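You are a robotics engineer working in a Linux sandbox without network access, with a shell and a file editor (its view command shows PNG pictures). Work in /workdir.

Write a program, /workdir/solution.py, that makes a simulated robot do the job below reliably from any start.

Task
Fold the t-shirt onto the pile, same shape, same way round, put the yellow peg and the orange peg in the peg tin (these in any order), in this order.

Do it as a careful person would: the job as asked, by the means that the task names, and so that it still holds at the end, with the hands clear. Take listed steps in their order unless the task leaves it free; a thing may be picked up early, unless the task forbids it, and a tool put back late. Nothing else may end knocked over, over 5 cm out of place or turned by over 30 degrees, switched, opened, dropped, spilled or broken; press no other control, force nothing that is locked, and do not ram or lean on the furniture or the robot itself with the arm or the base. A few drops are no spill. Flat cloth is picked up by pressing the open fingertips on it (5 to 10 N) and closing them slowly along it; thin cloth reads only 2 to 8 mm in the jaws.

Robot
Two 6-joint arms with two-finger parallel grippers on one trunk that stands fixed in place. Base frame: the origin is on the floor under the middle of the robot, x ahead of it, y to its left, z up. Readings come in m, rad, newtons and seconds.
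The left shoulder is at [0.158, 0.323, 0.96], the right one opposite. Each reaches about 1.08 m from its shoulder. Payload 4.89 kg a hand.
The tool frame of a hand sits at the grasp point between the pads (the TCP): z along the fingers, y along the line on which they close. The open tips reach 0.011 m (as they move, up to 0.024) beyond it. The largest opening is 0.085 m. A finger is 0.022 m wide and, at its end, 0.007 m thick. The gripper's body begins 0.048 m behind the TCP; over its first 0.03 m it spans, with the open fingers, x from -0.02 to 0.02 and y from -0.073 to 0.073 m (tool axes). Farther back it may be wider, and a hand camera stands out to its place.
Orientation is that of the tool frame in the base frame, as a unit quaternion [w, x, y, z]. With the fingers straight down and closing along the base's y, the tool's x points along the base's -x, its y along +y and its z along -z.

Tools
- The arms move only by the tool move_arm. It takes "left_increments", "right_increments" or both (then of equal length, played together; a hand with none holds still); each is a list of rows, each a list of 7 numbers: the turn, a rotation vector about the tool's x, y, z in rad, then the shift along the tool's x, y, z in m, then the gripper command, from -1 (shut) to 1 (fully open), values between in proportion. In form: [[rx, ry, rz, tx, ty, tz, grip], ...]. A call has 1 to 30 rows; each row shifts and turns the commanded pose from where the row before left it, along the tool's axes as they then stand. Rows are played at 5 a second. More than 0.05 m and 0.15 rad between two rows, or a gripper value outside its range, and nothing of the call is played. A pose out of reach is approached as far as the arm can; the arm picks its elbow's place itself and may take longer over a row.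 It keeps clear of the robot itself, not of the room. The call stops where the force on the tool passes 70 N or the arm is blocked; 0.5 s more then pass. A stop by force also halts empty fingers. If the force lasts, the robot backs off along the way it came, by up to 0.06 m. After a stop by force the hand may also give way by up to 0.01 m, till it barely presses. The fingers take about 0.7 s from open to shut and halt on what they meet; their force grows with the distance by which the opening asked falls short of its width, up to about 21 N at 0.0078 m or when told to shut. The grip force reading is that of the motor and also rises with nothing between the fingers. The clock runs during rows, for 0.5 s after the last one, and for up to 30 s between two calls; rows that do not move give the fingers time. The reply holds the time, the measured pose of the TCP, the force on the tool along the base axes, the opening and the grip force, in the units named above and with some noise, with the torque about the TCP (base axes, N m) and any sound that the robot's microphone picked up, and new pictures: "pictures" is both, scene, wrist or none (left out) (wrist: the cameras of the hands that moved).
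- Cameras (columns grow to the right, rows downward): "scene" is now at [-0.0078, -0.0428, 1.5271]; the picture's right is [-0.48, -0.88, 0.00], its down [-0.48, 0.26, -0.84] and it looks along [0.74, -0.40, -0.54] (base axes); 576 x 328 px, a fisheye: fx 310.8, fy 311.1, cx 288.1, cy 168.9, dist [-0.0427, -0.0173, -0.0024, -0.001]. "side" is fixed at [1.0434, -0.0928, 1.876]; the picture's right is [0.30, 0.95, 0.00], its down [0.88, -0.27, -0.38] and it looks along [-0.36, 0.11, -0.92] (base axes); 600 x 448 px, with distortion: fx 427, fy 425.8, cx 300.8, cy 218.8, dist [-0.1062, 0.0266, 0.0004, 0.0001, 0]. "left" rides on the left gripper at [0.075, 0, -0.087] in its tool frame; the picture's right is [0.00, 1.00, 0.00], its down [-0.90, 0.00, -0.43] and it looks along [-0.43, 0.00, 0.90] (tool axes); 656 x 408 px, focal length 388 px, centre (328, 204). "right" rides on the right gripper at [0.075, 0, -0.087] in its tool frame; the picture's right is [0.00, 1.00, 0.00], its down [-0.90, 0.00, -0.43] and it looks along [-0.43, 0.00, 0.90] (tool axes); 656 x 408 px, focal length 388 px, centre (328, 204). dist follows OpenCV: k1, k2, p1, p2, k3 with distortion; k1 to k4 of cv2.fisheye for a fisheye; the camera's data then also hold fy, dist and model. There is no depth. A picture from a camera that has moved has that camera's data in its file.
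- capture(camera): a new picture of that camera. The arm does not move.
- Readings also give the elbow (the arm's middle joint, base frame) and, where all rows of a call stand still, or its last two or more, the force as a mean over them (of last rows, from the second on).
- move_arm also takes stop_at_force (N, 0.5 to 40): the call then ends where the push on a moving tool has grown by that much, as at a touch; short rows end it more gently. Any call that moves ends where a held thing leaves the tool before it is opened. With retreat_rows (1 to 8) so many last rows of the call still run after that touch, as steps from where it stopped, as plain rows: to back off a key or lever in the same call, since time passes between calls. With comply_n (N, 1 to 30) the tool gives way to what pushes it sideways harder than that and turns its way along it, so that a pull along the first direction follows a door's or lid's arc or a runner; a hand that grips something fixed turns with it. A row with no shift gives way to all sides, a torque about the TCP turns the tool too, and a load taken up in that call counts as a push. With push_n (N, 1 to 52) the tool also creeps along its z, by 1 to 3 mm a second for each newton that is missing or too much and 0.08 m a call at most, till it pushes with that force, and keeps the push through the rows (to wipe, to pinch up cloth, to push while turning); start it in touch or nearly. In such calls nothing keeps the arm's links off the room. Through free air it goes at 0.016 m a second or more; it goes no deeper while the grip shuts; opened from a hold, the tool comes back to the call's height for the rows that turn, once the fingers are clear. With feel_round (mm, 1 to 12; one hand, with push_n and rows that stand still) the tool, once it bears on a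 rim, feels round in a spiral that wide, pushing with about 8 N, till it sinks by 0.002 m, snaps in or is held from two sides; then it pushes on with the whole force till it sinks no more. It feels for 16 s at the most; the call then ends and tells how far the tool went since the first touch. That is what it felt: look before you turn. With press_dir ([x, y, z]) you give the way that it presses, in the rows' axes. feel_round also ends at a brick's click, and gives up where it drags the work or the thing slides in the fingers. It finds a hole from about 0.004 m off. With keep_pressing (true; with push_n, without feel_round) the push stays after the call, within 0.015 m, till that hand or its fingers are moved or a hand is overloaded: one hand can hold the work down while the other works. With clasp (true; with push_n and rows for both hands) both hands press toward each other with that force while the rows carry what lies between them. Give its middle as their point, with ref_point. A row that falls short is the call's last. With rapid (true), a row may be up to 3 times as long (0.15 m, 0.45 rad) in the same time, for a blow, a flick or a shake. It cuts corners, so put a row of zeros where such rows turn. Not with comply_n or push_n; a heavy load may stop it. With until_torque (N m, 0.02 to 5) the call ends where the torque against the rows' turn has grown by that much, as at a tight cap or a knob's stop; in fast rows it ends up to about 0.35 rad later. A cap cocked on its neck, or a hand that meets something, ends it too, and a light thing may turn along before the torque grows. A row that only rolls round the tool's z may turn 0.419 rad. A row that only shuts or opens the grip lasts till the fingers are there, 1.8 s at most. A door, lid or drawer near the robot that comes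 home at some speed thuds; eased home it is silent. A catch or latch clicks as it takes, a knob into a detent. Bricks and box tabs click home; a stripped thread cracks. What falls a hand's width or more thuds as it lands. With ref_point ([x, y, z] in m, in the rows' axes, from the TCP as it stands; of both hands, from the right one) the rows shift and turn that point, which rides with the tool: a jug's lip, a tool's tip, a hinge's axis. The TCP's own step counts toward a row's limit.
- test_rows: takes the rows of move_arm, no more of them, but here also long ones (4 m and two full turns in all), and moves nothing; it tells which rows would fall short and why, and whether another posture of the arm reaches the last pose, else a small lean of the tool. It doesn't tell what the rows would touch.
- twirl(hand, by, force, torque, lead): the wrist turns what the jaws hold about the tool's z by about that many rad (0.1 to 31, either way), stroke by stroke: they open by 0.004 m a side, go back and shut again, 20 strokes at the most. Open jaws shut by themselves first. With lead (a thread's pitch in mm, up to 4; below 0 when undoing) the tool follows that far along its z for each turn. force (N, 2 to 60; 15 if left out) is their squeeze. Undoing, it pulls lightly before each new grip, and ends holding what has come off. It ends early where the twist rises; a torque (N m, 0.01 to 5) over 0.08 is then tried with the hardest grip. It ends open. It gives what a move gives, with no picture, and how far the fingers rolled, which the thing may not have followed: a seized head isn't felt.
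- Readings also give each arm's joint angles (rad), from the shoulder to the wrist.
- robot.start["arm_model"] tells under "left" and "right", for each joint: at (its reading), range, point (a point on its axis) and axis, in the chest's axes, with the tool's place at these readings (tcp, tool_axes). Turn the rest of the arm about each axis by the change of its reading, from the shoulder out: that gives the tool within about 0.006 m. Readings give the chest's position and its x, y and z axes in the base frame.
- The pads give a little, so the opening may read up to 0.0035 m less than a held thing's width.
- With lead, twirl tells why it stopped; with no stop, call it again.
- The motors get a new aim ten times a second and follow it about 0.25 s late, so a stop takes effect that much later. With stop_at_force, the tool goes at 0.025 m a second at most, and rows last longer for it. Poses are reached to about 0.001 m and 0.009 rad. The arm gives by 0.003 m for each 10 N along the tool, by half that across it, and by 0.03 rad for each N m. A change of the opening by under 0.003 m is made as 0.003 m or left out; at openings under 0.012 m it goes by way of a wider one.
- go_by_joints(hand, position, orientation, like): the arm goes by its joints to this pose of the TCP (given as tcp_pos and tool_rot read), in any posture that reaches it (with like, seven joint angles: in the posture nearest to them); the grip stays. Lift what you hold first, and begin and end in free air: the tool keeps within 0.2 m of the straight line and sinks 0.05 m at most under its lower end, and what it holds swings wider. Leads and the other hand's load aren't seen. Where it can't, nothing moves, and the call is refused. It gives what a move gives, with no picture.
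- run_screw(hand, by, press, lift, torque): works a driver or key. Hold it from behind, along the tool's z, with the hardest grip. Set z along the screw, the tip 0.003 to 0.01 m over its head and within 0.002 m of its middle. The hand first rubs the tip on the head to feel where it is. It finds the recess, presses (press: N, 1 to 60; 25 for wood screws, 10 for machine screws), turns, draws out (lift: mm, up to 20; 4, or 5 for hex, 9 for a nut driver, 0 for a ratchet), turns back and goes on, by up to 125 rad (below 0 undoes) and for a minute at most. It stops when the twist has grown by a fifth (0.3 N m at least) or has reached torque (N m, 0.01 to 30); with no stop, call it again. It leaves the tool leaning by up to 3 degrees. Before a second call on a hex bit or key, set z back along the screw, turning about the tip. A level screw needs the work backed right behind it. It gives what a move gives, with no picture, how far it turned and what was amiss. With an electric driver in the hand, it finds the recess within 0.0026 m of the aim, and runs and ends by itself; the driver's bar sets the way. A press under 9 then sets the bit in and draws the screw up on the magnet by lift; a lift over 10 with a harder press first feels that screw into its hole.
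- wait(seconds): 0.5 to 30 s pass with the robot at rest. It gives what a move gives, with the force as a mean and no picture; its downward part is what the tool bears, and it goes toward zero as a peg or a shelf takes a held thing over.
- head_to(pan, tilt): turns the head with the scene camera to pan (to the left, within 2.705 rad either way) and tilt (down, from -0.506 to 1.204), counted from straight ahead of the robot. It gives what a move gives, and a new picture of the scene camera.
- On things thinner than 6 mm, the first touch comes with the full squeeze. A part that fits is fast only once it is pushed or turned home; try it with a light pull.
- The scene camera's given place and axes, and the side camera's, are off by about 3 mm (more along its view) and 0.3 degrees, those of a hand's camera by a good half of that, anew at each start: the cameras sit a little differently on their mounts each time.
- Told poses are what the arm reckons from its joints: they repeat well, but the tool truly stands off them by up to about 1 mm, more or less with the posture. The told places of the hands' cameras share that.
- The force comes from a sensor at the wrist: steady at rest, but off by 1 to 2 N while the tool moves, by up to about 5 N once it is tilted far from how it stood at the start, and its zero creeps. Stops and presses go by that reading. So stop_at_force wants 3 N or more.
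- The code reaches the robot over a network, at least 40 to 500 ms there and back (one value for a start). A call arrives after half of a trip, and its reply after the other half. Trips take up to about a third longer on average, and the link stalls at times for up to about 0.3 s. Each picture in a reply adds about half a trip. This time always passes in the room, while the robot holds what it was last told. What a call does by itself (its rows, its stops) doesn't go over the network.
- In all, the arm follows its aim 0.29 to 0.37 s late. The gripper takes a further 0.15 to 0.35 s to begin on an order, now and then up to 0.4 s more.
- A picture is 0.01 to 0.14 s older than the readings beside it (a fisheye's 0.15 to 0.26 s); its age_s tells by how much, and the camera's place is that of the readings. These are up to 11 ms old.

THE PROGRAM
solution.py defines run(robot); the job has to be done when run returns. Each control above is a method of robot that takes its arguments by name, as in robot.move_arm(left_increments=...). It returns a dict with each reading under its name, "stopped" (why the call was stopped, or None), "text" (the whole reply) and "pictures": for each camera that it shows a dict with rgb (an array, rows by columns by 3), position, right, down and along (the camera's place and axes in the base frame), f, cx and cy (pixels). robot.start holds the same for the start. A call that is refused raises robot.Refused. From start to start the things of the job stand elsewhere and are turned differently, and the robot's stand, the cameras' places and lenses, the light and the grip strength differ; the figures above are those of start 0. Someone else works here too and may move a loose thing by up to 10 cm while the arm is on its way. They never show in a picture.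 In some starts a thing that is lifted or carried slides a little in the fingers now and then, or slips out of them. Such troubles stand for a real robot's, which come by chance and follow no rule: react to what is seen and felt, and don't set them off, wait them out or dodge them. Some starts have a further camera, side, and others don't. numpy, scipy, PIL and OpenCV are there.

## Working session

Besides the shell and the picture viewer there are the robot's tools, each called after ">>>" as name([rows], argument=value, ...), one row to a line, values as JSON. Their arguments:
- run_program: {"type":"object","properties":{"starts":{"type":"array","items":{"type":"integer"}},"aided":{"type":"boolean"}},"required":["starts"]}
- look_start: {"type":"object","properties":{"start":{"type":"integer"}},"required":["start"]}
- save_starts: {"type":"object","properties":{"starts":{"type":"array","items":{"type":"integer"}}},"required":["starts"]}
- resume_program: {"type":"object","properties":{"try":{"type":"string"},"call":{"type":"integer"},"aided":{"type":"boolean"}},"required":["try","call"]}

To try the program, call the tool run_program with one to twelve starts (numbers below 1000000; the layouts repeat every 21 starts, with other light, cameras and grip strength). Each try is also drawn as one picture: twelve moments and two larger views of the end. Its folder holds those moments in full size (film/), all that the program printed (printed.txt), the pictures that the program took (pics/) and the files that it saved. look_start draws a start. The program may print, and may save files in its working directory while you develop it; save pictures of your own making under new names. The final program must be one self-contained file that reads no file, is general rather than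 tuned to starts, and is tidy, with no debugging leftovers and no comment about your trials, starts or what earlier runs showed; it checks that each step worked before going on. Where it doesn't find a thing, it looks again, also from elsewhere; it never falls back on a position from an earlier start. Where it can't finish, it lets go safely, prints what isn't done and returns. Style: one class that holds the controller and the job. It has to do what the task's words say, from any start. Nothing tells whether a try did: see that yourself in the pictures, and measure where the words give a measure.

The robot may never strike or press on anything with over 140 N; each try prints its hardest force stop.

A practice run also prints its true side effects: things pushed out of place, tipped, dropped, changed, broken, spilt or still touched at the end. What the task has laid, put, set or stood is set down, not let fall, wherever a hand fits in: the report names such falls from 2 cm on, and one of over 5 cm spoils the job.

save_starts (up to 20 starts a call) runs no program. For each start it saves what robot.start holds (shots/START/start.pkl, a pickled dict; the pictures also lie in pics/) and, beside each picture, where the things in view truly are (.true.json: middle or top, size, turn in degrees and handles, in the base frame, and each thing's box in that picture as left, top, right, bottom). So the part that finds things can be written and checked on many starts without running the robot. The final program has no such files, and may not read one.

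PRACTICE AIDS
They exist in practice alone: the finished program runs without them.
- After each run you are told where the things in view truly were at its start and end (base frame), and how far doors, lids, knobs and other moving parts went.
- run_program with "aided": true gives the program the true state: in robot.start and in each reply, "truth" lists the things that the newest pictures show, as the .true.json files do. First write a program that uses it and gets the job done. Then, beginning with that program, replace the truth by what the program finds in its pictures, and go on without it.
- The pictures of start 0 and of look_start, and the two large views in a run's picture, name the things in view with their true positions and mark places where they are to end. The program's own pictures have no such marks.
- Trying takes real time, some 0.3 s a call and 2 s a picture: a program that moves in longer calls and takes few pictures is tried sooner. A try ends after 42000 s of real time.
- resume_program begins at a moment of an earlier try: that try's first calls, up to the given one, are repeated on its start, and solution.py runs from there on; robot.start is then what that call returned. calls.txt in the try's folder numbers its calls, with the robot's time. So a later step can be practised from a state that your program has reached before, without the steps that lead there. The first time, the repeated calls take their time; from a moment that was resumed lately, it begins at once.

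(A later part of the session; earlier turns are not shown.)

```bash
cd /workdir && wc -l src/main.py && cat src/main.py | sed -n 1,420p
```

```text
1116 src/main.py
"""Fold a crumpled t-shirt onto its pile, then put two pegs in the peg tin.

Places are complex numbers in the table's frame: the real part is the depth from
the table's near edge, the imaginary part runs to the left along that edge.
Heights are counted from the table top.
"""
from collections import namedtuple

import cv2
import numpy as np
from scipy.spatial.transform import Rotation

# A pose of the fingertips. `lean` is the way the fingers point, as long as their angle from upright.
Pose = namedtuple("Pose", "at height yaw lean width")
Place = namedtuple("Place", "at yaw")

HANDS = ("left", "right")
SIDE = {"left": 1, "right": -1}
DEG = np.pi / 180
DOWN = np.diag([-1.0, 1.0, -1.0])
FULL_OPENING = 0.085
USUAL_TABLE_HEIGHT = 0.74
FRONT_FACE = 0.016  # seen from the head, the table's front face adds this much to its top
UPRIGHT_REACH, LEANED_REACH = 0.915, 1.05
CORNERS = np.array([1 + 1j, -1 + 1j, -1 - 1j, 1 - 1j])
PEGS = ("yellow peg", "orange peg")
PINCH_WIDTH = 0.035
HEM_HALF = 0.209  # from the hem to the waist, where the shirt is halved
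PRINT_FROM_HEM = 0.28
WAIST_DEPTH = 0.166  # drawn this far onto the table, the halved shirt's open end juts over the edge
CLAMP_LINE, PINCH_LINE = 0.07, 0.083  # how far from its middle the halved shirt is held, at collar and waist
CLAMP_LEAN = 70 * DEG
LAYER = 0.0012  # what one layer of cloth reads between the fingers
# The way down to the pile: the waist's pinch in the pile's frame, its height over the pile, the shirt's turn.
Z_FOLD = ((-0.098 - 0.05j, 0.3, -3), (-0.098 + 0.062j, 0.205, -3), (-0.098 + 0.118j, 0.172, -3),
          (-0.098 + 0.1j, 0.14, -2), (-0.098 + 0.03j, 0.105, 0), (-0.098 - 0.032j, 0.04, 2),
          (-0.098 - 0.061j, 0.026, 2), (-0.098 - 0.082j, 0.023, 2))

# Colours as (log red/green, log blue/green), counted from the colour of the table's wood.
COLOURS = {
    "wood": lambda r, b: (abs(r) < 0.11) & (abs(b) < 0.13),
    "shirt": lambda r, b: (b - r > 0.8) & (b > 0.3),
    "print": lambda r, b: (b < 0.15) & (r > -0.3),
    "pile": lambda r, b: (r > 0.22) & (b > 0.14),
    "tin": lambda r, b: (r < -0.36) & (b < 0.2),
    "yellow peg": lambda r, b: (b < -0.4) & (r < 0.24) & (r > -0.3),
    "orange peg": lambda r, b: (r > 0.3) & (b < -0.1),
}
# The height at which a thing's outline is seen, and the least area and greatest radius of that outline.
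OUTLINES = {
    "shirt": (0.006, 0.012, 0.35),
    "pile": (0.03, 0.028, 0.2),
    "tin": (0.036, 0.008, 0.125),
    "yellow peg": (0.011, 0.0003, 0.065),
    "orange peg": (0.011, 0.0003, 0.065),
}


class LaundryRobot:
    def __init__(self, robot):
        self.robot = robot
        self.readings = dict(robot.start)
        self.table_z = USUAL_TABLE_HEIGHT
        self.origin, self.inward = 0j, 1 + 0j
        self.table_ends = (0.0, 0.0)
        self.places = {}
        self.aim = {}
        self.safe_poses = {}
        self.picture = None
        self.pile = self.pile_home = self.pile_spot = self.pile_size = self.pile_height = None
        self.tin_home = self.shirt_line = self.halving_line = self.packet_offset = None
        self.read_aims()

    # ------------------------------------------------------------------ geometry

    @staticmethod
    def unit(angle):
        return np.exp(1j * angle)

    @staticmethod
    def wrap(angle, about=0.0, period=2 * np.pi):
        return about + (angle - about + period / 2) % period - period / 2

    @staticmethod
    def tip_length(width):
        """How far the fingertips reach beyond the TCP at this opening."""
        return np.sqrt(0.0572 ** 2 - max(width / 2 - 0.005, 0) ** 2) - 0.0332

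    @staticmethod
    def distance_to_line(points, start, end):
        along = np.clip(((points - start) / (end - start + 1e-9)).real, 0, 1)
        return abs(points - start - along * (end - start))

    @staticmethod
    def rectangle(points):
        """The smallest rectangle round the points: its Place (yaw along its length) and size."""
        (x, y), (a, b), angle = cv2.minAreaRect(np.c_[points.real, points.imag].astype(np.float32))
        return Place(complex(x, y), angle * DEG + (a < b) * np.pi / 2), complex(max(a, b), min(a, b))

    def to_base(self, at, height):
        flat = self.origin + np.asarray(at) * self.inward
        return np.stack([flat.real, flat.imag, np.broadcast_to(self.table_z + height, flat.shape)], -1)

    def to_table(self, point):
        return (complex(point[0], point[1]) - self.origin) / self.inward

    def shoulder(self, hand):
        return self.to_table(self.robot.start["arm_model"][hand]["point"][0])

    def heading(self, hand, at):
        return np.angle(at - self.shoulder(hand))

    def tool_frame(self, pose):
        """The TCP and the tool's axes in the base frame."""
        lean = pose.lean * self.inward
        axes = (Rotation.from_rotvec([lean.imag, -lean.real, 0])
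                * Rotation.from_rotvec([0, 0, pose.yaw + np.angle(self.inward)])).as_matrix() @ DOWN
        return self.to_base(pose.at, pose.height) - self.tip_length(pose.width) * axes[:, 2], axes

    def measured_pose(self, hand, width, about):
        w, x, y, z = self.readings[hand + "_tool_rot"]
        axes = Rotation.from_quat([x, y, z, w]).as_matrix()
        tip = np.array(self.readings[hand + "_tcp_pos"]) + self.tip_length(width) * axes[:, 2]
        lean = np.arccos(np.clip(-axes[2, 2], -1, 1)) * self.unit(np.arctan2(axes[1, 2], axes[0, 2]))
        upright = Rotation.from_rotvec([-lean.imag, lean.real, 0]).as_matrix() @ axes @ DOWN
        yaw = np.arctan2(upright[1, 0], upright[0, 0]) - np.angle(self.inward)
        return Pose(self.to_table(tip), tip[2] - self.table_z, self.wrap(yaw, about), lean / self.inward, width)

    def spare_reach(self, hand, pose):
        """How much farther the arm could stretch in this pose."""
        tilt, length = abs(pose.lean), 0.242 + self.tip_length(pose.width)
        aside = pose.lean * np.sinc(tilt / np.pi)
        wrist = pose.at - length * aside - self.shoulder(hand)
        rise = self.table_z + pose.height + length * np.cos(tilt) - self.robot.start["chest position"][2]
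        ahead = self.unit(np.angle(wrist) + SIDE[hand] * np.arcsin(np.minimum(0.134 / abs(wrist), 1)))
        pitch = np.arctan2((aside / ahead).real, np.cos(tilt))
        return 0.817 - np.hypot((wrist / ahead).real - 0.1 * np.cos(pitch), rise - 0.1 * np.sin(pitch))

    def in_reach(self, hand, pose):
        """The pose, leaned away from the shoulder as far as the arm needs to get there."""
        step = 2 * DEG * self.unit(self.heading(hand, pose.at))
        while self.spare_reach(hand, pose) < 0.01 and abs(pose.lean) < 75 * DEG:
            pose = pose._replace(lean=pose.lean + step)
        return pose

    def level_in_reach(self, hand, pose):
        """The pose brought into reach, first by the lean that keeps both fingertips level."""
        step = 2 * DEG * self.unit(self.wrap(pose.yaw, self.heading(hand, pose.at), np.pi))
        while self.spare_reach(hand, pose) < 0.01 and abs(pose.lean + step) < 38 * DEG:
            pose = pose._replace(lean=pose.lean + step)
        return self.in_reach(hand, pose)

    def grip_pose(self, hand, at, yaw, width, play=0.0, most_lean=42):
        """A pose with both fingertips level, as upright and as near this yaw as reach allows, or None."""
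        heading = self.heading(hand, at)
        turns = np.arange(-play, play + 1, 5)
        options = sorted(((lean, turn) for lean in range(0, most_lean + 1, 3) for turn in turns),
                         key=lambda option: option[0] + 0.7 * abs(option[1]))
        for lean, turn in options:
            way = self.wrap(yaw + turn * DEG, heading, np.pi)
            pose = Pose(at, 0.0, way, lean * DEG * self.unit(way), width)
            if self.spare_reach(hand, pose) > 0.01:
                return pose
        return None

    # ------------------------------------------------------------------ motion

    def call(self, control, **arguments):
        reply = getattr(self.robot, control)(**arguments)
        self.readings.update(reply)
        return reply

    def read_aims(self):
        for hand in HANDS:
            width = min(self.readings[hand + "_opening"], FULL_OPENING)
            self.aim[hand] = self.measured_pose(hand, width, 0.0)

    def force(self, hand):
        return np.array(self.readings[hand + "_ft_force"])

    def opening(self, hand):
        return self.readings[hand + "_opening"]

    def move(self, *steps, **options):
        """Play the steps and tell whether the hands got to their end.

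        A step maps hands to poses; "stride" is its longest row (m), "rows" their least number.
        """
        hands = [hand for hand in HANDS if any(hand in step for step in steps)]
        rows = {hand: [] for hand in hands}
        for step in steps:
            goals = {hand: step.get(hand, self.aim[hand]) for hand in hands}
            stride, count = step.get("stride", 0.048), step.get("rows", 1)
            for hand, goal in goals.items():
                start = self.aim[hand]
                shift = np.linalg.norm(self.tool_frame(goal)[0] - self.tool_frame(start)[0])
                turn = np.hypot(goal.yaw - start.yaw, abs(goal.lean - start.lean))
                count = max(count, int(np.ceil(max(shift / stride, turn / (2.9 * max(stride, 0.048))))))
            for hand, goal in goals.items():
                rows[hand] += self.rows_between(self.aim[hand], goal, count)
                self.aim[hand] = goal
        for first in range(0, len(rows[hands[0]]), 30):
            part = {hand + "_increments": rows[hand][first:first + 30] for hand in hands}
            table = np.concatenate(list(part.values()))
            rapid = (np.linalg.norm(table[:, :3], axis=1).max() > 0.149
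                     or np.linalg.norm(table[:, 3:6], axis=1).max() > 0.0499)
            reply = self.call("move_arm", **part, **options, **({"rapid": True} if rapid else {}))
            if reply["stopped"]:
                break
        misses = [self.settle_aim(hand, reply["stopped"], hand not in steps[-1]) for hand in hands]
        return not reply["stopped"] and max(misses) < 0.03

    def settle_aim(self, hand, stopped, resting):
        """Return how far a hand is from its aim, and take its measured place as the aim if it
        was stopped, fell short or rests in free air."""
        aim = self.aim[hand]
        measured = self.measured_pose(hand, aim.width, aim.yaw)
        miss = np.linalg.norm(self.tool_frame(aim)[0] - self.tool_frame(measured)[0])
        astray = stopped or miss > 0.012
        turned = np.hypot(measured.yaw - aim.yaw, abs(measured.lean - aim.lean)) > 0.03
        if astray and (turned or "measured" in (stopped or "")):
            self.aim[hand] = measured
        elif astray or resting and np.linalg.norm(self.force(hand)) < 8:
            self.aim[hand] = aim._replace(at=measured.at, height=measured.height)
        return miss

    def feel(self, step, force):
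        """Move until the hand touches something, and tell whether it did."""
        self.move(step, stop_at_force=force)
        return "force" in (self.readings["stopped"] or "")

    def rows_between(self, start, goal, count):
        rows = []
        tcp, axes = self.tool_frame(start)
        for index in range(1, count + 1):
            pose = Pose(*(a + (b - a) * index / count for a, b in zip(start, goal)))
            next_tcp, next_axes = self.tool_frame(pose)
            row = [*Rotation.from_matrix(axes.T @ next_axes).as_rotvec(), *(axes.T @ (next_tcp - tcp)),
                   np.clip(2 * pose.width / FULL_OPENING - 1, -1, 1)]
            rows.append([float(value) for value in row])
            tcp, axes = next_tcp, next_axes
        return rows

    def raised(self, hand, pose, height):
        return self.in_reach(hand, pose._replace(height=height))

    def rest_pose(self, hand):
        return Pose(self.shoulder(hand) + 0.4, 0.3, 0.0, 0j, FULL_OPENING)

    def travel(self, goals, clearance=0.12):
        """Steps that take hands to these poses, up and over whatever lies on the table."""
        up = {hand: self.raised(hand, self.aim[hand], clearance)
              for hand in goals if self.aim[hand].height < clearance - 0.01}
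        over = {hand: self.raised(hand, goal, max(goal.height, clearance)) for hand, goal in goals.items()}
        steps = [{**up, "stride": 0.07}] if up else []
        steps.append({**over, "stride": 0.12})
        if any(goal.height < clearance for goal in goals.values()):
            steps.append({**goals, "stride": 0.06})
        return steps

    def rest(self):
        self.move(*self.travel({hand: self.rest_pose(hand) for hand in HANDS}))

    def with_other_resting(self, hand, pose):
        return {**{other: self.rest_pose(other) for other in HANDS}, hand: pose}

    def touch(self, hand, at, expected):
        """Feel for the height of a surface."""
        pose = self.in_reach(hand, Pose(at, expected + 0.03, self.heading(hand, at), 0j, 0.0))
        self.move(*self.travel(self.with_other_resting(hand, pose), expected + 0.12), {"rows": 2})
        if not self.feel({hand: pose._replace(height=expected - 0.04)}, 5):
            raise RuntimeError("felt no surface where one was expected")
        return self.aim[hand].height - 0.009 * np.sin(abs(pose.lean))

    # ------------------------------------------------------------------ vision

    @staticmethod
    def project(camera, points):
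        ray = (points - camera["position"]) @ np.array([camera["right"], camera["down"], camera["along"]]).T
        flat = (ray[..., 0] + 1j * ray[..., 1]) / np.maximum(ray[..., 2], 1e-3)
        if camera.get("model") == "fisheye":
            angle = np.minimum(np.arctan(abs(flat)), 1.3)
            flat = flat / (abs(flat) + 1e-9) * angle * np.polyval([*camera["dist"][::-1], 1], angle ** 2)
        return (camera["f"] * flat.real + camera["cx"],
                camera.get("fy", camera["f"]) * flat.imag + camera["cy"])

    @staticmethod
    def tints(picture):
        """Log red/green, log blue/green and log brightness of each pixel, counted from the wood's."""
        logs = np.log(cv2.GaussianBlur(picture["rgb"].astype(np.float32), (0, 0), 0.6) + 4)
        tints = np.dstack([logs[..., 0] - logs[..., 1], logs[..., 2] - logs[..., 1], logs[..., 1]])
        lit = tints[tints[..., 2] > 3.5]
        counts, reds, blues = np.histogram2d(lit[:, 0], lit[:, 1], [40, 50], [[0.05, 0.45], [-0.7, -0.2]])
        counts = cv2.GaussianBlur(counts, (0, 0), 2)
        peaks = (counts == cv2.dilate(counts, np.ones((7, 7)))) & (counts >= 0.12 * counts.max())
        yellowest = blues[:-1] < blues[peaks.any(axis=0).argmax()] + 0.12
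        red, blue = np.unravel_index((counts * yellowest).argmax(), counts.shape)
        wood = lit[(abs(lit[:, 0] - reds[red]) < 0.06) & (abs(lit[:, 1] - blues[blue]) < 0.06)]
        return tints - (np.median(wood, axis=0) if len(wood) > 500 else np.float32([0.22, -0.39, 4.6]))

    def top_view(self, picture, centre, half, height, step):
        """A grid of places round the centre, and the tints that the picture shows there at this height."""
        if "tints" not in picture:
            picture["tints"] = self.tints(picture)
        ticks = np.arange(-half, half, step)
        grid = centre + ticks[:, None] + 1j * ticks[None, :]
        columns, rows = self.project(picture, self.to_base(grid, height))
        return grid, cv2.remap(picture["tints"], columns.astype(np.float32), rows.astype(np.float32),
                               cv2.INTER_LINEAR, borderValue=(0, 0, -9))

    @staticmethod
    def coloured(view, name, darkest=-1.7):
        return COLOURS[name](view[..., 0], view[..., 1]) & (view[..., 2] > darkest)

    @staticmethod
    def morph(mask, operation, size):
        kernel = cv2.getStructuringElement(cv2.MORPH_ELLIPSE, (size, size))
        return cv2.morphologyEx(mask.astype(np.uint8), operation, kernel) > 0

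    @staticmethod
    def patches(mask):
        """The mask's patches with their holes filled, largest first."""
        contours, _ = cv2.findContours(mask.astype(np.uint8), cv2.RETR_EXTERNAL, cv2.CHAIN_APPROX_NONE)
        return [cv2.drawContours(np.zeros(mask.shape, np.uint8), [contour], 0, 1, -1) > 0
                for contour in sorted(contours, key=cv2.contourArea, reverse=True)[:6]]

    def on_table(self, at, margin=0.0):
        return ((at.real > margin) & (at.real < 0.7 - margin)
                & (at.imag > self.table_ends[0] + margin) & (at.imag < self.table_ends[1] - margin))

    def outline(self, picture, name, centre, half, step, whole=True):
        """The places that a thing covers, or None; unless `whole`, a part of it may be hidden."""
        height, area, radius = OUTLINES[name]
        grid, view = self.top_view(picture, centre, half, height, step)
        blurred = name in PEGS and not whole
        mask = self.coloured(view * (2, 2, 1) if blurred else view, name)
        mask = self.morph(mask & self.on_table(grid, 0.025 if blurred else 0.0), cv2.MORPH_CLOSE, 5)
        hidden = view[..., 2] < -1.25
        hidden[[0, -1], :] = hidden[:, [0, -1]] = True
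        patches = self.patches(self.morph(mask, cv2.MORPH_OPEN, 3))
        for patch in sorted(patches, key=lambda patch: -(view[patch, :2] ** 4).sum()):
            points = grid[patch]
            if len(points) * step ** 2 < area * (1 if whole else 0.3) or abs(points - points.mean()).max() > radius:
                continue
            inner, outer = (self.morph(patch, cv2.MORPH_DILATE, 2 * int(gap / step) + 1) for gap in (0.008, 0.018))
            ring = outer & ~inner & self.on_table(grid)
            if self.coloured(view, "wood")[ring].mean() > 0.35 and (hidden[ring].mean() < 0.08 or not whole):
                return points
        return None

    def scene_picture(self, pan):
        return self.call("head_to", pan=float(pan), tilt=0.72)["pictures"]["scene"]

    def look_at(self, hand, at, height, way=None):
        """A picture of this place from a hand's camera."""
        way = self.heading(hand, at) if way is None else way
        pose = Pose(at + (0.09 - 0.58 * height) * self.unit(way), height, way, 0j, FULL_OPENING)
        while self.spare_reach(hand, pose) < 0.01:
            pose = pose._replace(at=pose.at - 0.01 * self.unit(way))
        self.move(*self.travel(self.with_other_resting(hand, pose)), {"rows": 1})
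        self.picture = self.call("capture", camera=hand)["pictures"][hand]
        return self.picture

    def nearer_hand(self, *places):
        return min(HANDS, key=lambda hand: max(abs(at - self.shoulder(hand)) for at in places))

    def find_table(self, picture):
        """Set the table's frame from the straight edge of wood that faces the robot."""
        grid, view = self.top_view(picture, self.to_table((0.6, 0)), 1.2, 0.0, 0.005)
        wood = self.morph(self.coloured(view, "wood", -0.75), cv2.MORPH_CLOSE, 3)
        top = np.any([np.zeros_like(wood)] + [patch for patch in self.patches(self.morph(wood, cv2.MORPH_OPEN, 7))
                                              if patch.sum() > 2500], axis=0)
        if top.sum() < 8000:
            return False
        inner = self.origin + grid[top][::10] * self.inward
        rim = self.origin + grid[top & ~self.morph(top, cv2.MORPH_ERODE, 3)] * self.inward

        def edge_points(angle):
            depth = (rim / self.unit(angle)).real
            lines = np.percentile((inner / self.unit(angle)).real, 8) - np.arange(0, 0.2, 0.004)
            near = abs(depth - lines[:, None]) < 0.007
            return rim[near[near.sum(axis=1).argmax()]]

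        rough = max(np.arange(-60, 60, 0.5) * DEG, key=lambda angle: len(edge_points(angle)))
        edge = edge_points(rough) / self.unit(rough)
        if len(edge) < 80 or not 0.3 < edge.real.mean() < 1.0:
            return False
        self.inward = self.unit(rough - np.arctan(np.polyfit(edge.imag, edge.real, 1)[0]))
        self.origin = (np.median((edge_points(rough) / self.inward).real) + FRONT_FACE) * self.inward
        self.table_ends = (0.0, 0.0)
        self.widen_table(picture)
        self.read_aims()
        return True

    def widen_table(self, picture):
        """Let the table's ends take in all of its top that the picture shows."""
        grid, view = self.top_view(picture, 0j, 1.3, 0.0, 0.005)
        wood = self.coloured(view, "wood", -0.75)
        bands = [wood[(grid.real[:, 0] > depth) & (grid.real[:, 0] < depth + 0.06)].mean(axis=0) > 0.9
                 for depth in (0.01, 0.2, 0.4)]
        top = np.r_[self.table_ends, grid.imag[0, self.morph(np.any(bands, axis=0)[None], cv2.MORPH_OPEN, 9)[0]]]
        self.table_ends = (top.min(), top.max())

    def rough_place(self, picture, name):
        points = self.outline(picture, name, 0.3 + 1j * np.mean(self.table_ends), 0.9, 0.003, whole=False)
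        return None if points is None else points.mean()

    def sightings(self, name):
        """Where a thing may be: where it was last seen, then where the head and the hands see it."""
        yield self.places.get(name)
        self.rest()
        yield self.rough_place(self.scene_picture(np.angle(self.inward)), name)
        for at in 0.24 + 1j * np.linspace(self.table_ends[0] + 0.15, self.table_ends[1] - 0.2, 5):
            self.widen_table(self.look_at(self.nearer_hand(at), at, 0.42))
            yield self.rough_place(self.picture, name)

    def inspect(self, name):
        """Look at a thing from close by and return its outline."""
        height, half, step = (0.31, 0.36, 0.0015) if name in ("shirt", "pile") else (0.2, 0.22, 0.001)
        for at in self.sightings(name):
```

```bash
kill -- -$(cat /tmp/bash_jobs.1000/5180c35d3061/pid); cd /workdir && sed -n 420,780p src/main.py
```

```text
        for at in self.sightings(name):
            for extra in (0.0, 0.1, 0.05):
                if at is None:
                    break
                picture = self.look_at(self.nearer_hand(at), at, height + extra)
                points = self.outline(picture, name, at, half, step)
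                if points is not None:
                    self.places[name] = points.mean()
                    return points
                at = self.rough_place(picture, name)
        raise RuntimeError(f"the {name} is nowhere to be seen")

    def glance(self, picture):
        """Note roughly where everything is, and look for what this picture does not show."""
        for name in OUTLINES:
            at = self.rough_place(picture, name)
            if at is None:
                self.inspect(name)
            else:
                self.places[name] = at

    def survey(self):
        """Find the table and, roughly, everything on it."""
        self.rest()
        if not any(self.find_table(self.scene_picture(pan)) for pan in (0, -0.7, 0.7)):
            raise RuntimeError("the table is nowhere to be seen")
        picture = self.scene_picture(np.angle(self.inward))
        self.find_table(picture)
        self.glance(picture)

    # ------------------------------------------------------------------ pegs and tin

    def peg_place(self, name):
        points = self.inspect(name)
        middle = points.mean()
        yaw = np.angle(((points - middle) ** 2).sum()) / 2
        along = ((points - middle) / self.unit(yaw)).real
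        return Place(middle + (along.max() + along.min()) / 2 * self.unit(yaw), yaw)

    def tin_place(self):
        return self.rectangle(self.inspect("tin"))

    def carry(self, hand, grip, goal, lift, thickness, opening):
        """Grip a thing, carry it to the goal and set it down; tell whether it stayed in the hand."""
        def holding():
            return thickness[0] < self.opening(hand) < thickness[1]

        above = self.with_other_resting(hand, grip._replace(height=grip.height + 0.05))
        if not self.move(*self.travel(above), {hand: grip}):
            return False
        self.move({hand: grip._replace(width=0.0), "rows": 3}, {"rows": 2})
        grip, goal = self.aim[hand], goal._replace(width=0.0)
        held = holding() and self.move({hand: grip._replace(height=grip.height + lift)},
                                       {hand: goal._replace(height=goal.height + lift), "stride": 0.04},
                                       {hand: goal._replace(height=goal.height + min(lift, 0.02))}) and holding()
        if held:
            self.feel({hand: goal._replace(height=goal.height - 0.001)}, 4)
        opened = self.aim[hand]._replace(width=opening)
        self.move({hand: opened, "rows": 2}, {"rows": 2}, {hand: self.raised(hand, opened, 0.09)})
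        return held

    def move_peg(self, name, peg, goal, floor=0.0):
        """Take a peg to a Place, and tell whether it got there; a goal without a yaw keeps the peg's own."""
        hand = self.nearer_hand(peg.at, goal.at)
        grip = self.grip_pose(hand, peg.at, peg.yaw, 0.045, play=35)
        if grip is None:
            raise RuntimeError(f"the {name} is out of reach")
        skew = abs(self.wrap(grip.yaw - peg.yaw, 0, np.pi))
        grip = grip._replace(height=0.004 + 0.011 * np.sin(abs(grip.lean)), width=0.042 + 0.04 * skew)
        yaw = grip.yaw if goal.yaw is None else self.wrap(goal.yaw, self.heading(hand, goal.at), np.pi)
        down = Pose(goal.at, grip.height + floor, yaw, abs(grip.lean) * self.unit(yaw), 0.0)
        held = self.carry(hand, grip, self.in_reach(hand, down), 0.065, (0.009, 0.026), 0.027)
        self.places[name] = goal.at if held else (peg.at + self.aim[hand].at) / 2
        return held

    def slide_tin(self, goal):
        """Hold the tin by its rim and move it, just clear of the table, to a Place."""
        for _ in range(4):
            tin, size = self.tin_place()
            turn = self.wrap(goal.yaw - tin.yaw, 0, np.pi)
            if abs(tin.at - goal.at) < 0.015 and abs(turn) < 10 * DEG:
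                return
            hand = self.nearer_hand(tin.at, goal.at)
            options = []
            for wall in range(4):
                way = self.unit(tin.yaw + wall * np.pi / 2)
                rim = way * ((size.imag if wall % 2 else size.real) / 2 - 0.004)
                yaw = self.wrap(np.angle(way) + np.pi / 2, self.heading(hand, tin.at), np.pi)
                for lean in np.arange(0, 36, 5) * DEG:
                    grip = Pose(tin.at + rim, 0.018, yaw, lean * self.unit(yaw), 0.04)
                    down = Pose(goal.at + rim * self.unit(turn), 0.018, yaw + turn,
                                lean * self.unit(yaw + turn), 0.0)
                    spare = min(self.spare_reach(hand, grip), self.spare_reach(hand, down))
                    twisted = abs(down.yaw - self.heading(hand, down.at)) > 150 * DEG
                    options.append((lean + abs(rim) + twisted + 100 * max(0.01 - spare, 0), grip, down))
            _, grip, down = min(options, key=lambda option: option[0])
            held = self.carry(hand, grip, down, 0.005, (0.0012, 0.009), 0.04)
            self.places["tin"] = goal.at if held else self.aim[hand].at
        raise RuntimeError("the tin would not go where it should")

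    def free_spot(self, start, radius, allowed):
        """The handiest place for a thing of this size among those that the test allows."""
        spots = (np.arange(0, 0.6, 0.01)[:, None] + 1j * np.arange(-1.2, 1.2, 0.01)).ravel()
        spots = spots[self.on_table(spots, radius + 0.015) & allowed(spots)]
        if not len(spots):
            raise RuntimeError("there is no free place on the table")
        stretch = np.min([np.maximum(abs(spots - self.shoulder(hand)), abs(start - self.shoulder(hand)) - 0.1)
                          for hand in HANDS], axis=0)
        return spots[np.argmin(abs(spots - start) + 6 * np.maximum(stretch - UPRIGHT_REACH, 0))]

    def clear_of_work(self, at):
        """How far places are from the strip of table on which the shirt and the pile will move."""
        return np.maximum(at.real - 0.35, at.imag - self.halving_line - 0.21)

    def make_room(self):
        """Move the pegs and the tin out of the way, as far as they are in it."""
        home = parking = self.tin_place()[0].at
        if self.clear_of_work(home) < 0.05:
            parking = self.free_spot(home, 0.07, lambda at: self.clear_of_work(at) > 0.055)
        for name, other in zip(PEGS, PEGS[::-1]):
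            def room(at):
                return np.minimum(self.clear_of_work(at) - 0.03, self.distance_to_line(at, home, parking) - 0.125)

            for _ in range(3):
                at = self.places[name]
                if self.clear_of_work(at) > 0.02 and (parking == home or room(at) > -0.015):
                    break
                peg = self.peg_place(name)
                spot = self.free_spot(peg.at, 0.035, lambda at: (room(at) > 0) & (abs(at - self.places[other]) > 0.1))
                if not self.move_peg(name, peg, Place(spot, 0.0)):
                    self.inspect(name)
        if parking != home:
            self.tin_home, _ = self.tin_place()
            deep = parking.real - 0.35 > parking.imag - self.halving_line - 0.21
            self.slide_tin(Place(parking, np.pi / 2 if deep else 0.0))

    def lies_in_tin(self, name, tin, size):
        """Whether the last picture shows the whole peg within the tin's walls."""
        grid, view = self.top_view(self.picture, tin.at, 0.15, 0.015, 0.001)
        local = (grid - tin.at) / self.unit(tin.yaw)
        peg = self.morph(self.coloured(view * (1.8, 1.8, 1), name, -2.5), cv2.MORPH_OPEN, 3)
        inside = local[peg & (abs(local.real) < size.real / 2) & (abs(local.imag) < size.imag / 2)]
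        return len(inside) > 250 and self.rectangle(inside)[1].real > 0.055

    def put_pegs_in_tin(self):
        yaw = None
        for name, side in zip(PEGS, (1, -1)):
            for _ in range(6):
                tin, size = self.tin_place()
                yaw = tin.yaw if yaw is None else self.wrap(tin.yaw, yaw, np.pi)
                if self.lies_in_tin(name, tin, size):
                    break
                peg = self.peg_place(name)
                hand = self.nearer_hand(peg.at, tin.at)
                if abs(peg.at - self.shoulder(hand)) > UPRIGHT_REACH + 0.07:
                    spot = self.free_spot(peg.at, 0.05, lambda at: np.min(
                        [abs(at - self.places[thing]) - (0.22 if thing in ("shirt", "pile") else 0.13)
                         for thing in OUTLINES if thing != name], axis=0) > 0)
                    self.move_peg(name, peg, Place(spot, None))
                    continue
                self.move_peg(name, peg, Place(tin.at + side * (0.018 + 0.014j) * self.unit(yaw), yaw), floor=0.004)
            else:
                raise RuntimeError(f"the {name} is not in the tin")

    # ------------------------------------------------------------------ the pile

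    def measure_pile(self):
        """Find the pile's size, its height and the end at which its collar lies."""
        points = self.inspect("pile")
        (at, yaw), self.pile_size = self.rectangle(points)
        local = (points - at) / self.unit(yaw)
        middle = local.real[abs(local.imag) < 0.02]
        notch_ahead = self.pile_size.real / 2 - middle.max() > self.pile_size.real / 2 + middle.min()
        self.pile = Place(at, self.wrap(yaw + (0 if notch_ahead else np.pi)))
        self.pile_height = self.touch("right", at - 0.04 * self.unit(self.pile.yaw), 0.04)

    def see_pile(self, loaded):
        """Where the pile is now, with or without the shirt on it."""
        if loaded:
            self.places["shirt"] = self.pile.at
            at, yaw = self.packet_place()
            yaw = self.wrap(yaw - self.packet_offset.yaw, self.pile.yaw, np.pi / 2)
            at -= self.packet_offset.at * self.unit(yaw)
        else:
            self.places["pile"] = self.pile.at
            (at, yaw), _ = self.rectangle(self.inspect("pile"))
            yaw = self.wrap(yaw, self.pile.yaw, np.pi)
        self.pile = Place(at, yaw)
        self.places["pile"] = at

    def push_contact(self, start, goal):
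        """For pushes along arcs between Places: the way to push in the pile's frame, the point
        of its side to push on, and how hard such a push is to keep steady (above 1: too hard)."""
        turn = goal.yaw - start.yaw
        way = (goal.at - start.at) * self.unit(-start.yaw - turn / 2) / np.sinc(turn / 2 / np.pi)
        feet = 0.46 * (CORNERS.real * self.pile_size.real + 1j * CORNERS.imag * self.pile_size.imag)
        friction = self.unit(np.angle(way[..., None] + 1j * turn[..., None] * feet))
        moment = (np.conj(feet) * friction).imag.sum(-1)
        quarter = np.round(np.angle(friction.sum(-1)) / (np.pi / 2))
        normal = self.unit(quarter * np.pi / 2)
        force = friction.sum(-1) / normal + 1e-6
        depth = np.where(quarter % 2, self.pile_size.imag, self.pile_size.real) / 2
        span = (self.pile_size.real + self.pile_size.imag) / 2 - depth
        offset = -(moment + depth * force.imag) / force.real
        difficulty = np.maximum(abs(np.angle(force)) / (24 * DEG), abs(offset) / (span - 0.04))
        return normal, (1j * np.clip(offset, 0.05 - span, span - 0.05) - depth) * normal, difficulty

    def along_arc(self, start, goal, part):
        turn = goal.yaw - start.yaw
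        bend = self.unit((part - 1) * turn / 2) * np.sinc(part * turn / 2 / np.pi) / np.sinc(turn / 2 / np.pi)
        return Place(start.at + (goal.at - start.at) * part * bend, start.yaw + part * turn)

    def pusher(self, place, normal, contact, gap, lean):
        """The pose of the open fingers, this far from a point of the pile's side; leaning back, they
        meet its top first."""
        way = normal * self.unit(place.yaw)
        at = place.at + contact * self.unit(place.yaw) - (gap + 0.013 + 0.035 * max(-lean, 0)) * way
        return Pose(at, 0.003 + 0.011 * abs(lean), np.angle(way), lean * way, 0.078)

    def push_cost(self, start, goal, loaded, left_limit):
        normal, contact, difficulty = self.push_contact(start, goal)
        cost = 1 + abs(goal.at - start.at) + 3 * difficulty ** 2 + 30 * np.maximum(difficulty - 0.55, 0)
        for part in (0.0, 0.33, 0.67, 1.0):
            place = self.along_arc(start, goal, part)
            poses = [self.pusher(place, normal, contact, 0.025, lean * DEG) for lean in (4 if loaded else -20, 20)]
            spares = [self.spare_reach("right", pose) for pose in poses]
            most = np.maximum(*spares)
            trespass = [0.005 - most, (0.025 - most) / 30, spares[1] - 0.58, poses[1].at.imag + 0.025 - left_limit]
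            if part:
                at, way = place.at, self.unit(place.yaw)
                width = (abs(way.imag) * self.pile_size.real + abs(way.real) * self.pile_size.imag) / 2
                trespass += [0.08 - at.real, at.real - 0.3, at.imag + width - left_limit,
                             self.table_ends[0] + 0.14 - at.imag]
            cost = cost + 1000 * np.maximum(np.max(trespass, axis=0), 0)
        return cost

    def next_push(self, goal, loaded, left_limit):
        """The end of the first push on the easiest way of up to six pushes to the goal."""
        random = np.random.default_rng(0)
        lateral, yaws = zip(*((place.at.imag, place.yaw) for place in (self.pile_home, self.pile_spot)))
        at = np.r_[self.pile.at, goal.at, random.uniform(0.085, 0.28, 400)
                   + 1j * random.uniform(min(lateral) - 0.15, max(lateral) + 0.05, 400)]
        yaw = np.r_[self.pile.yaw, goal.yaw, random.uniform(min(yaws) - 0.25, max(yaws) + 0.25, 400)]
        cost = self.push_cost(Place(at[:, None], yaw[:, None]), Place(at[None, :], yaw[None, :]), loaded, left_limit)
        np.fill_diagonal(cost, 0)
        to_goal = cost[:, 1]
        for _ in range(4):
            to_goal = (cost + to_goal).min(axis=1)
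        best = 1 + np.argmin((cost[0] + to_goal)[1:])
        return Place(at[best], yaw[best])

    def push_pile(self, goal):
        """Push the lowest garment along an arc with the right hand's open fingers."""
        normal, contact, _ = self.push_contact(Place(*map(np.array, self.pile)), Place(*map(np.array, goal)))
        length = abs(goal.at - self.pile.at) + 0.1 * abs(goal.yaw - self.pile.yaw)
        track = [self.along_arc(self.pile, goal, part) for part in np.linspace(0, 1, 2 + int(length / 0.03))]
        middle = track[len(track) // 2]
        twist = self.wrap(middle.yaw + np.angle(normal), self.heading("right", middle.at), np.pi) - middle.yaw

        def beside(place, gap):
            poses = [self.pusher(place, normal, contact, gap, lean * DEG)._replace(yaw=place.yaw + twist)
                     for lean in sorted(range(-24, 25, 4), key=lambda lean: abs(lean - 12.5))]
            return max(poses, key=lambda pose: min(self.spare_reach("right", pose), 0.008))

        first = beside(self.pile, 0.025)
        if self.move(*self.travel({"right": first._replace(height=0.03)}, 0.13), {"rows": 1}):
            self.move({"right": first}, *({"right": beside(place, 0.0)} for place in track), {"rows": 1},
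                      {"right": beside(goal, 0.025)})
            self.pile = goal

    def slide_pile(self, goal, loaded, left_limit, slack):
        """Push the pile till it stands within this distance of a Place, and turned about as little."""
        for attempt in range(12):
            miss = max(abs(self.pile.at - goal.at), 0.1 * abs(self.pile.yaw - goal.yaw))
            if miss < slack + 0.003 * max(attempt - 4, 0):
                return
            self.push_pile(self.next_push(goal, loaded, left_limit))
            self.see_pile(loaded)
        raise RuntimeError("the pile would not go where it should")

    def plan_work(self):
        """Choose where the pile will stand, as far right as the left hand can work, and the shirt will lie."""
        left, right = (self.shoulder(hand) for hand in HANDS)
        yaw = np.angle(right - left) - 6 * DEG
        spots = 0.107 + 0.035 * abs(np.cos(yaw)) + 1j * np.arange(*self.table_ends, 0.005)
        stretch = abs(spots + (-0.098 + 0.118j) * self.unit(yaw) - left)
        line = min(spots.imag[stretch < max(1.035, stretch.min() + 0.008)].min(), self.table_ends[1] - 0.56)
        self.pile_spot = Place(complex(spots[0].real, line), yaw)
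        self.halving_line = line + 0.345 + 0.05 * abs(np.cos(yaw))
        self.shirt_line = min(self.halving_line - 0.03, left.imag - 0.05)

    # ------------------------------------------------------------------ the shirt

    def holds_cloth(self, hand):
        return self.opening(hand) > LAYER

    def pinch(self, grips, taut=False):
        """Press the open fingertips on the cloth, close them and lift a little; tell whether each hand holds some.

        On cloth that lies taut, the hands draw together by as much as their fingers gather between them.
        """
        middle = np.mean([pose.at for pose in {**self.aim, **grips}.values()])
        grips = {hand: self.level_in_reach(hand, pose._replace(height=0.05)) for hand, pose in grips.items()}

        def at(height, gathered=0.0, shut=False):
            poses = {}
            for hand, pose in grips.items():
                inward = np.angle(middle - pose.at)
                slack = taut * gathered * pose.width / 2 * abs(np.sin(inward - pose.yaw)) * self.unit(inward)
                poses[hand] = pose._replace(at=pose.at + slack, width=0.0 if shut else pose.width,
                                            height=height + 0.011 * np.sin(abs(pose.lean)))
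            return poses

        self.move(*self.travel(at(0.05), 0.1), {"rows": 1})
        for depth in (0.0005, 0.001, 0.002):
            self.move(at(0.008), {**at(-depth), "rows": 2}, *[at(-depth, 0.4)] * taut, {**at(-depth, 1, True), "rows": 4},
                      {"rows": 2}, at(0.003, 1, True), {"rows": 1}, {**at(0.018, 1, True), "rows": 2}, {"rows": 2})
            jammed = [hand for hand in grips if self.opening(hand) > 5.7 * LAYER and depth < 0.002]
            grips = {hand: pose._replace(at=pose.at + 0.004 * self.unit(np.angle(middle - pose.at)))
                     for hand, pose in grips.items() if hand in jammed or not self.holds_cloth(hand)}
            if not grips:
                self.safe_poses = dict(self.aim)
                return True
            self.move({**at(0.035), "rows": 2}, {"rows": 1})
        self.release()
        return False

    def let_go(self, away, opening=0.035):
        """Open the hands and draw them off the cloth, each by its shift."""
        opened = {hand: self.aim[hand]._replace(width=opening, height=self.aim[hand].height + 0.003) for hand in away}
        self.move({**opened, "rows": 2}, {"rows": 1},
                  {hand: self.raised(hand, pose._replace(at=pose.at + away[hand]), pose.height + 0.07)
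                   for hand, pose in opened.items()})

    def release(self):
        self.let_go({hand: -0.05 * self.aim[hand].lean for hand in HANDS})

    def carry_cloth(self, *steps):
        """Move with cloth in both hands and tell whether it stayed there; if not, lay it down on the table."""
        if self.move(*steps) and all(map(self.holds_cloth, HANDS)):
            return True
        self.move({hand: self.raised(hand, pose, max(pose.height, min(self.aim[hand].height, 0.12)))
                   for hand, pose in self.safe_poses.items()}, self.safe_poses)
        self.release()
        return False

    def heap_mismatch(self, points):
        """The area in which the right hand's camera shows the shirt elsewhere than on these places."""
        step = 0.003
        picture = self.call("capture", camera="right")["pictures"]["right"]
        grid, view = self.top_view(picture, points.mean(), 0.25, 0.01, step)
        cells = np.round((points - grid[0, 0]) / step)
        before = np.zeros(grid.shape, bool)
        before[tuple(np.clip(part, 0, len(grid) - 1).astype(int) for part in (cells.real, cells.imag))] = True
        changed = np.where(before, self.coloured(view, "wood"), self.coloured(view, "shirt"))
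        return self.morph(changed & self.on_table(grid), cv2.MORPH_OPEN, 7).sum() * step ** 2

    def heap_grips(self):
        """Bring the hands over the two ends of the heap's longest span, and return their grips."""
        for _ in range(3):
            points = self.inspect("shirt")
```

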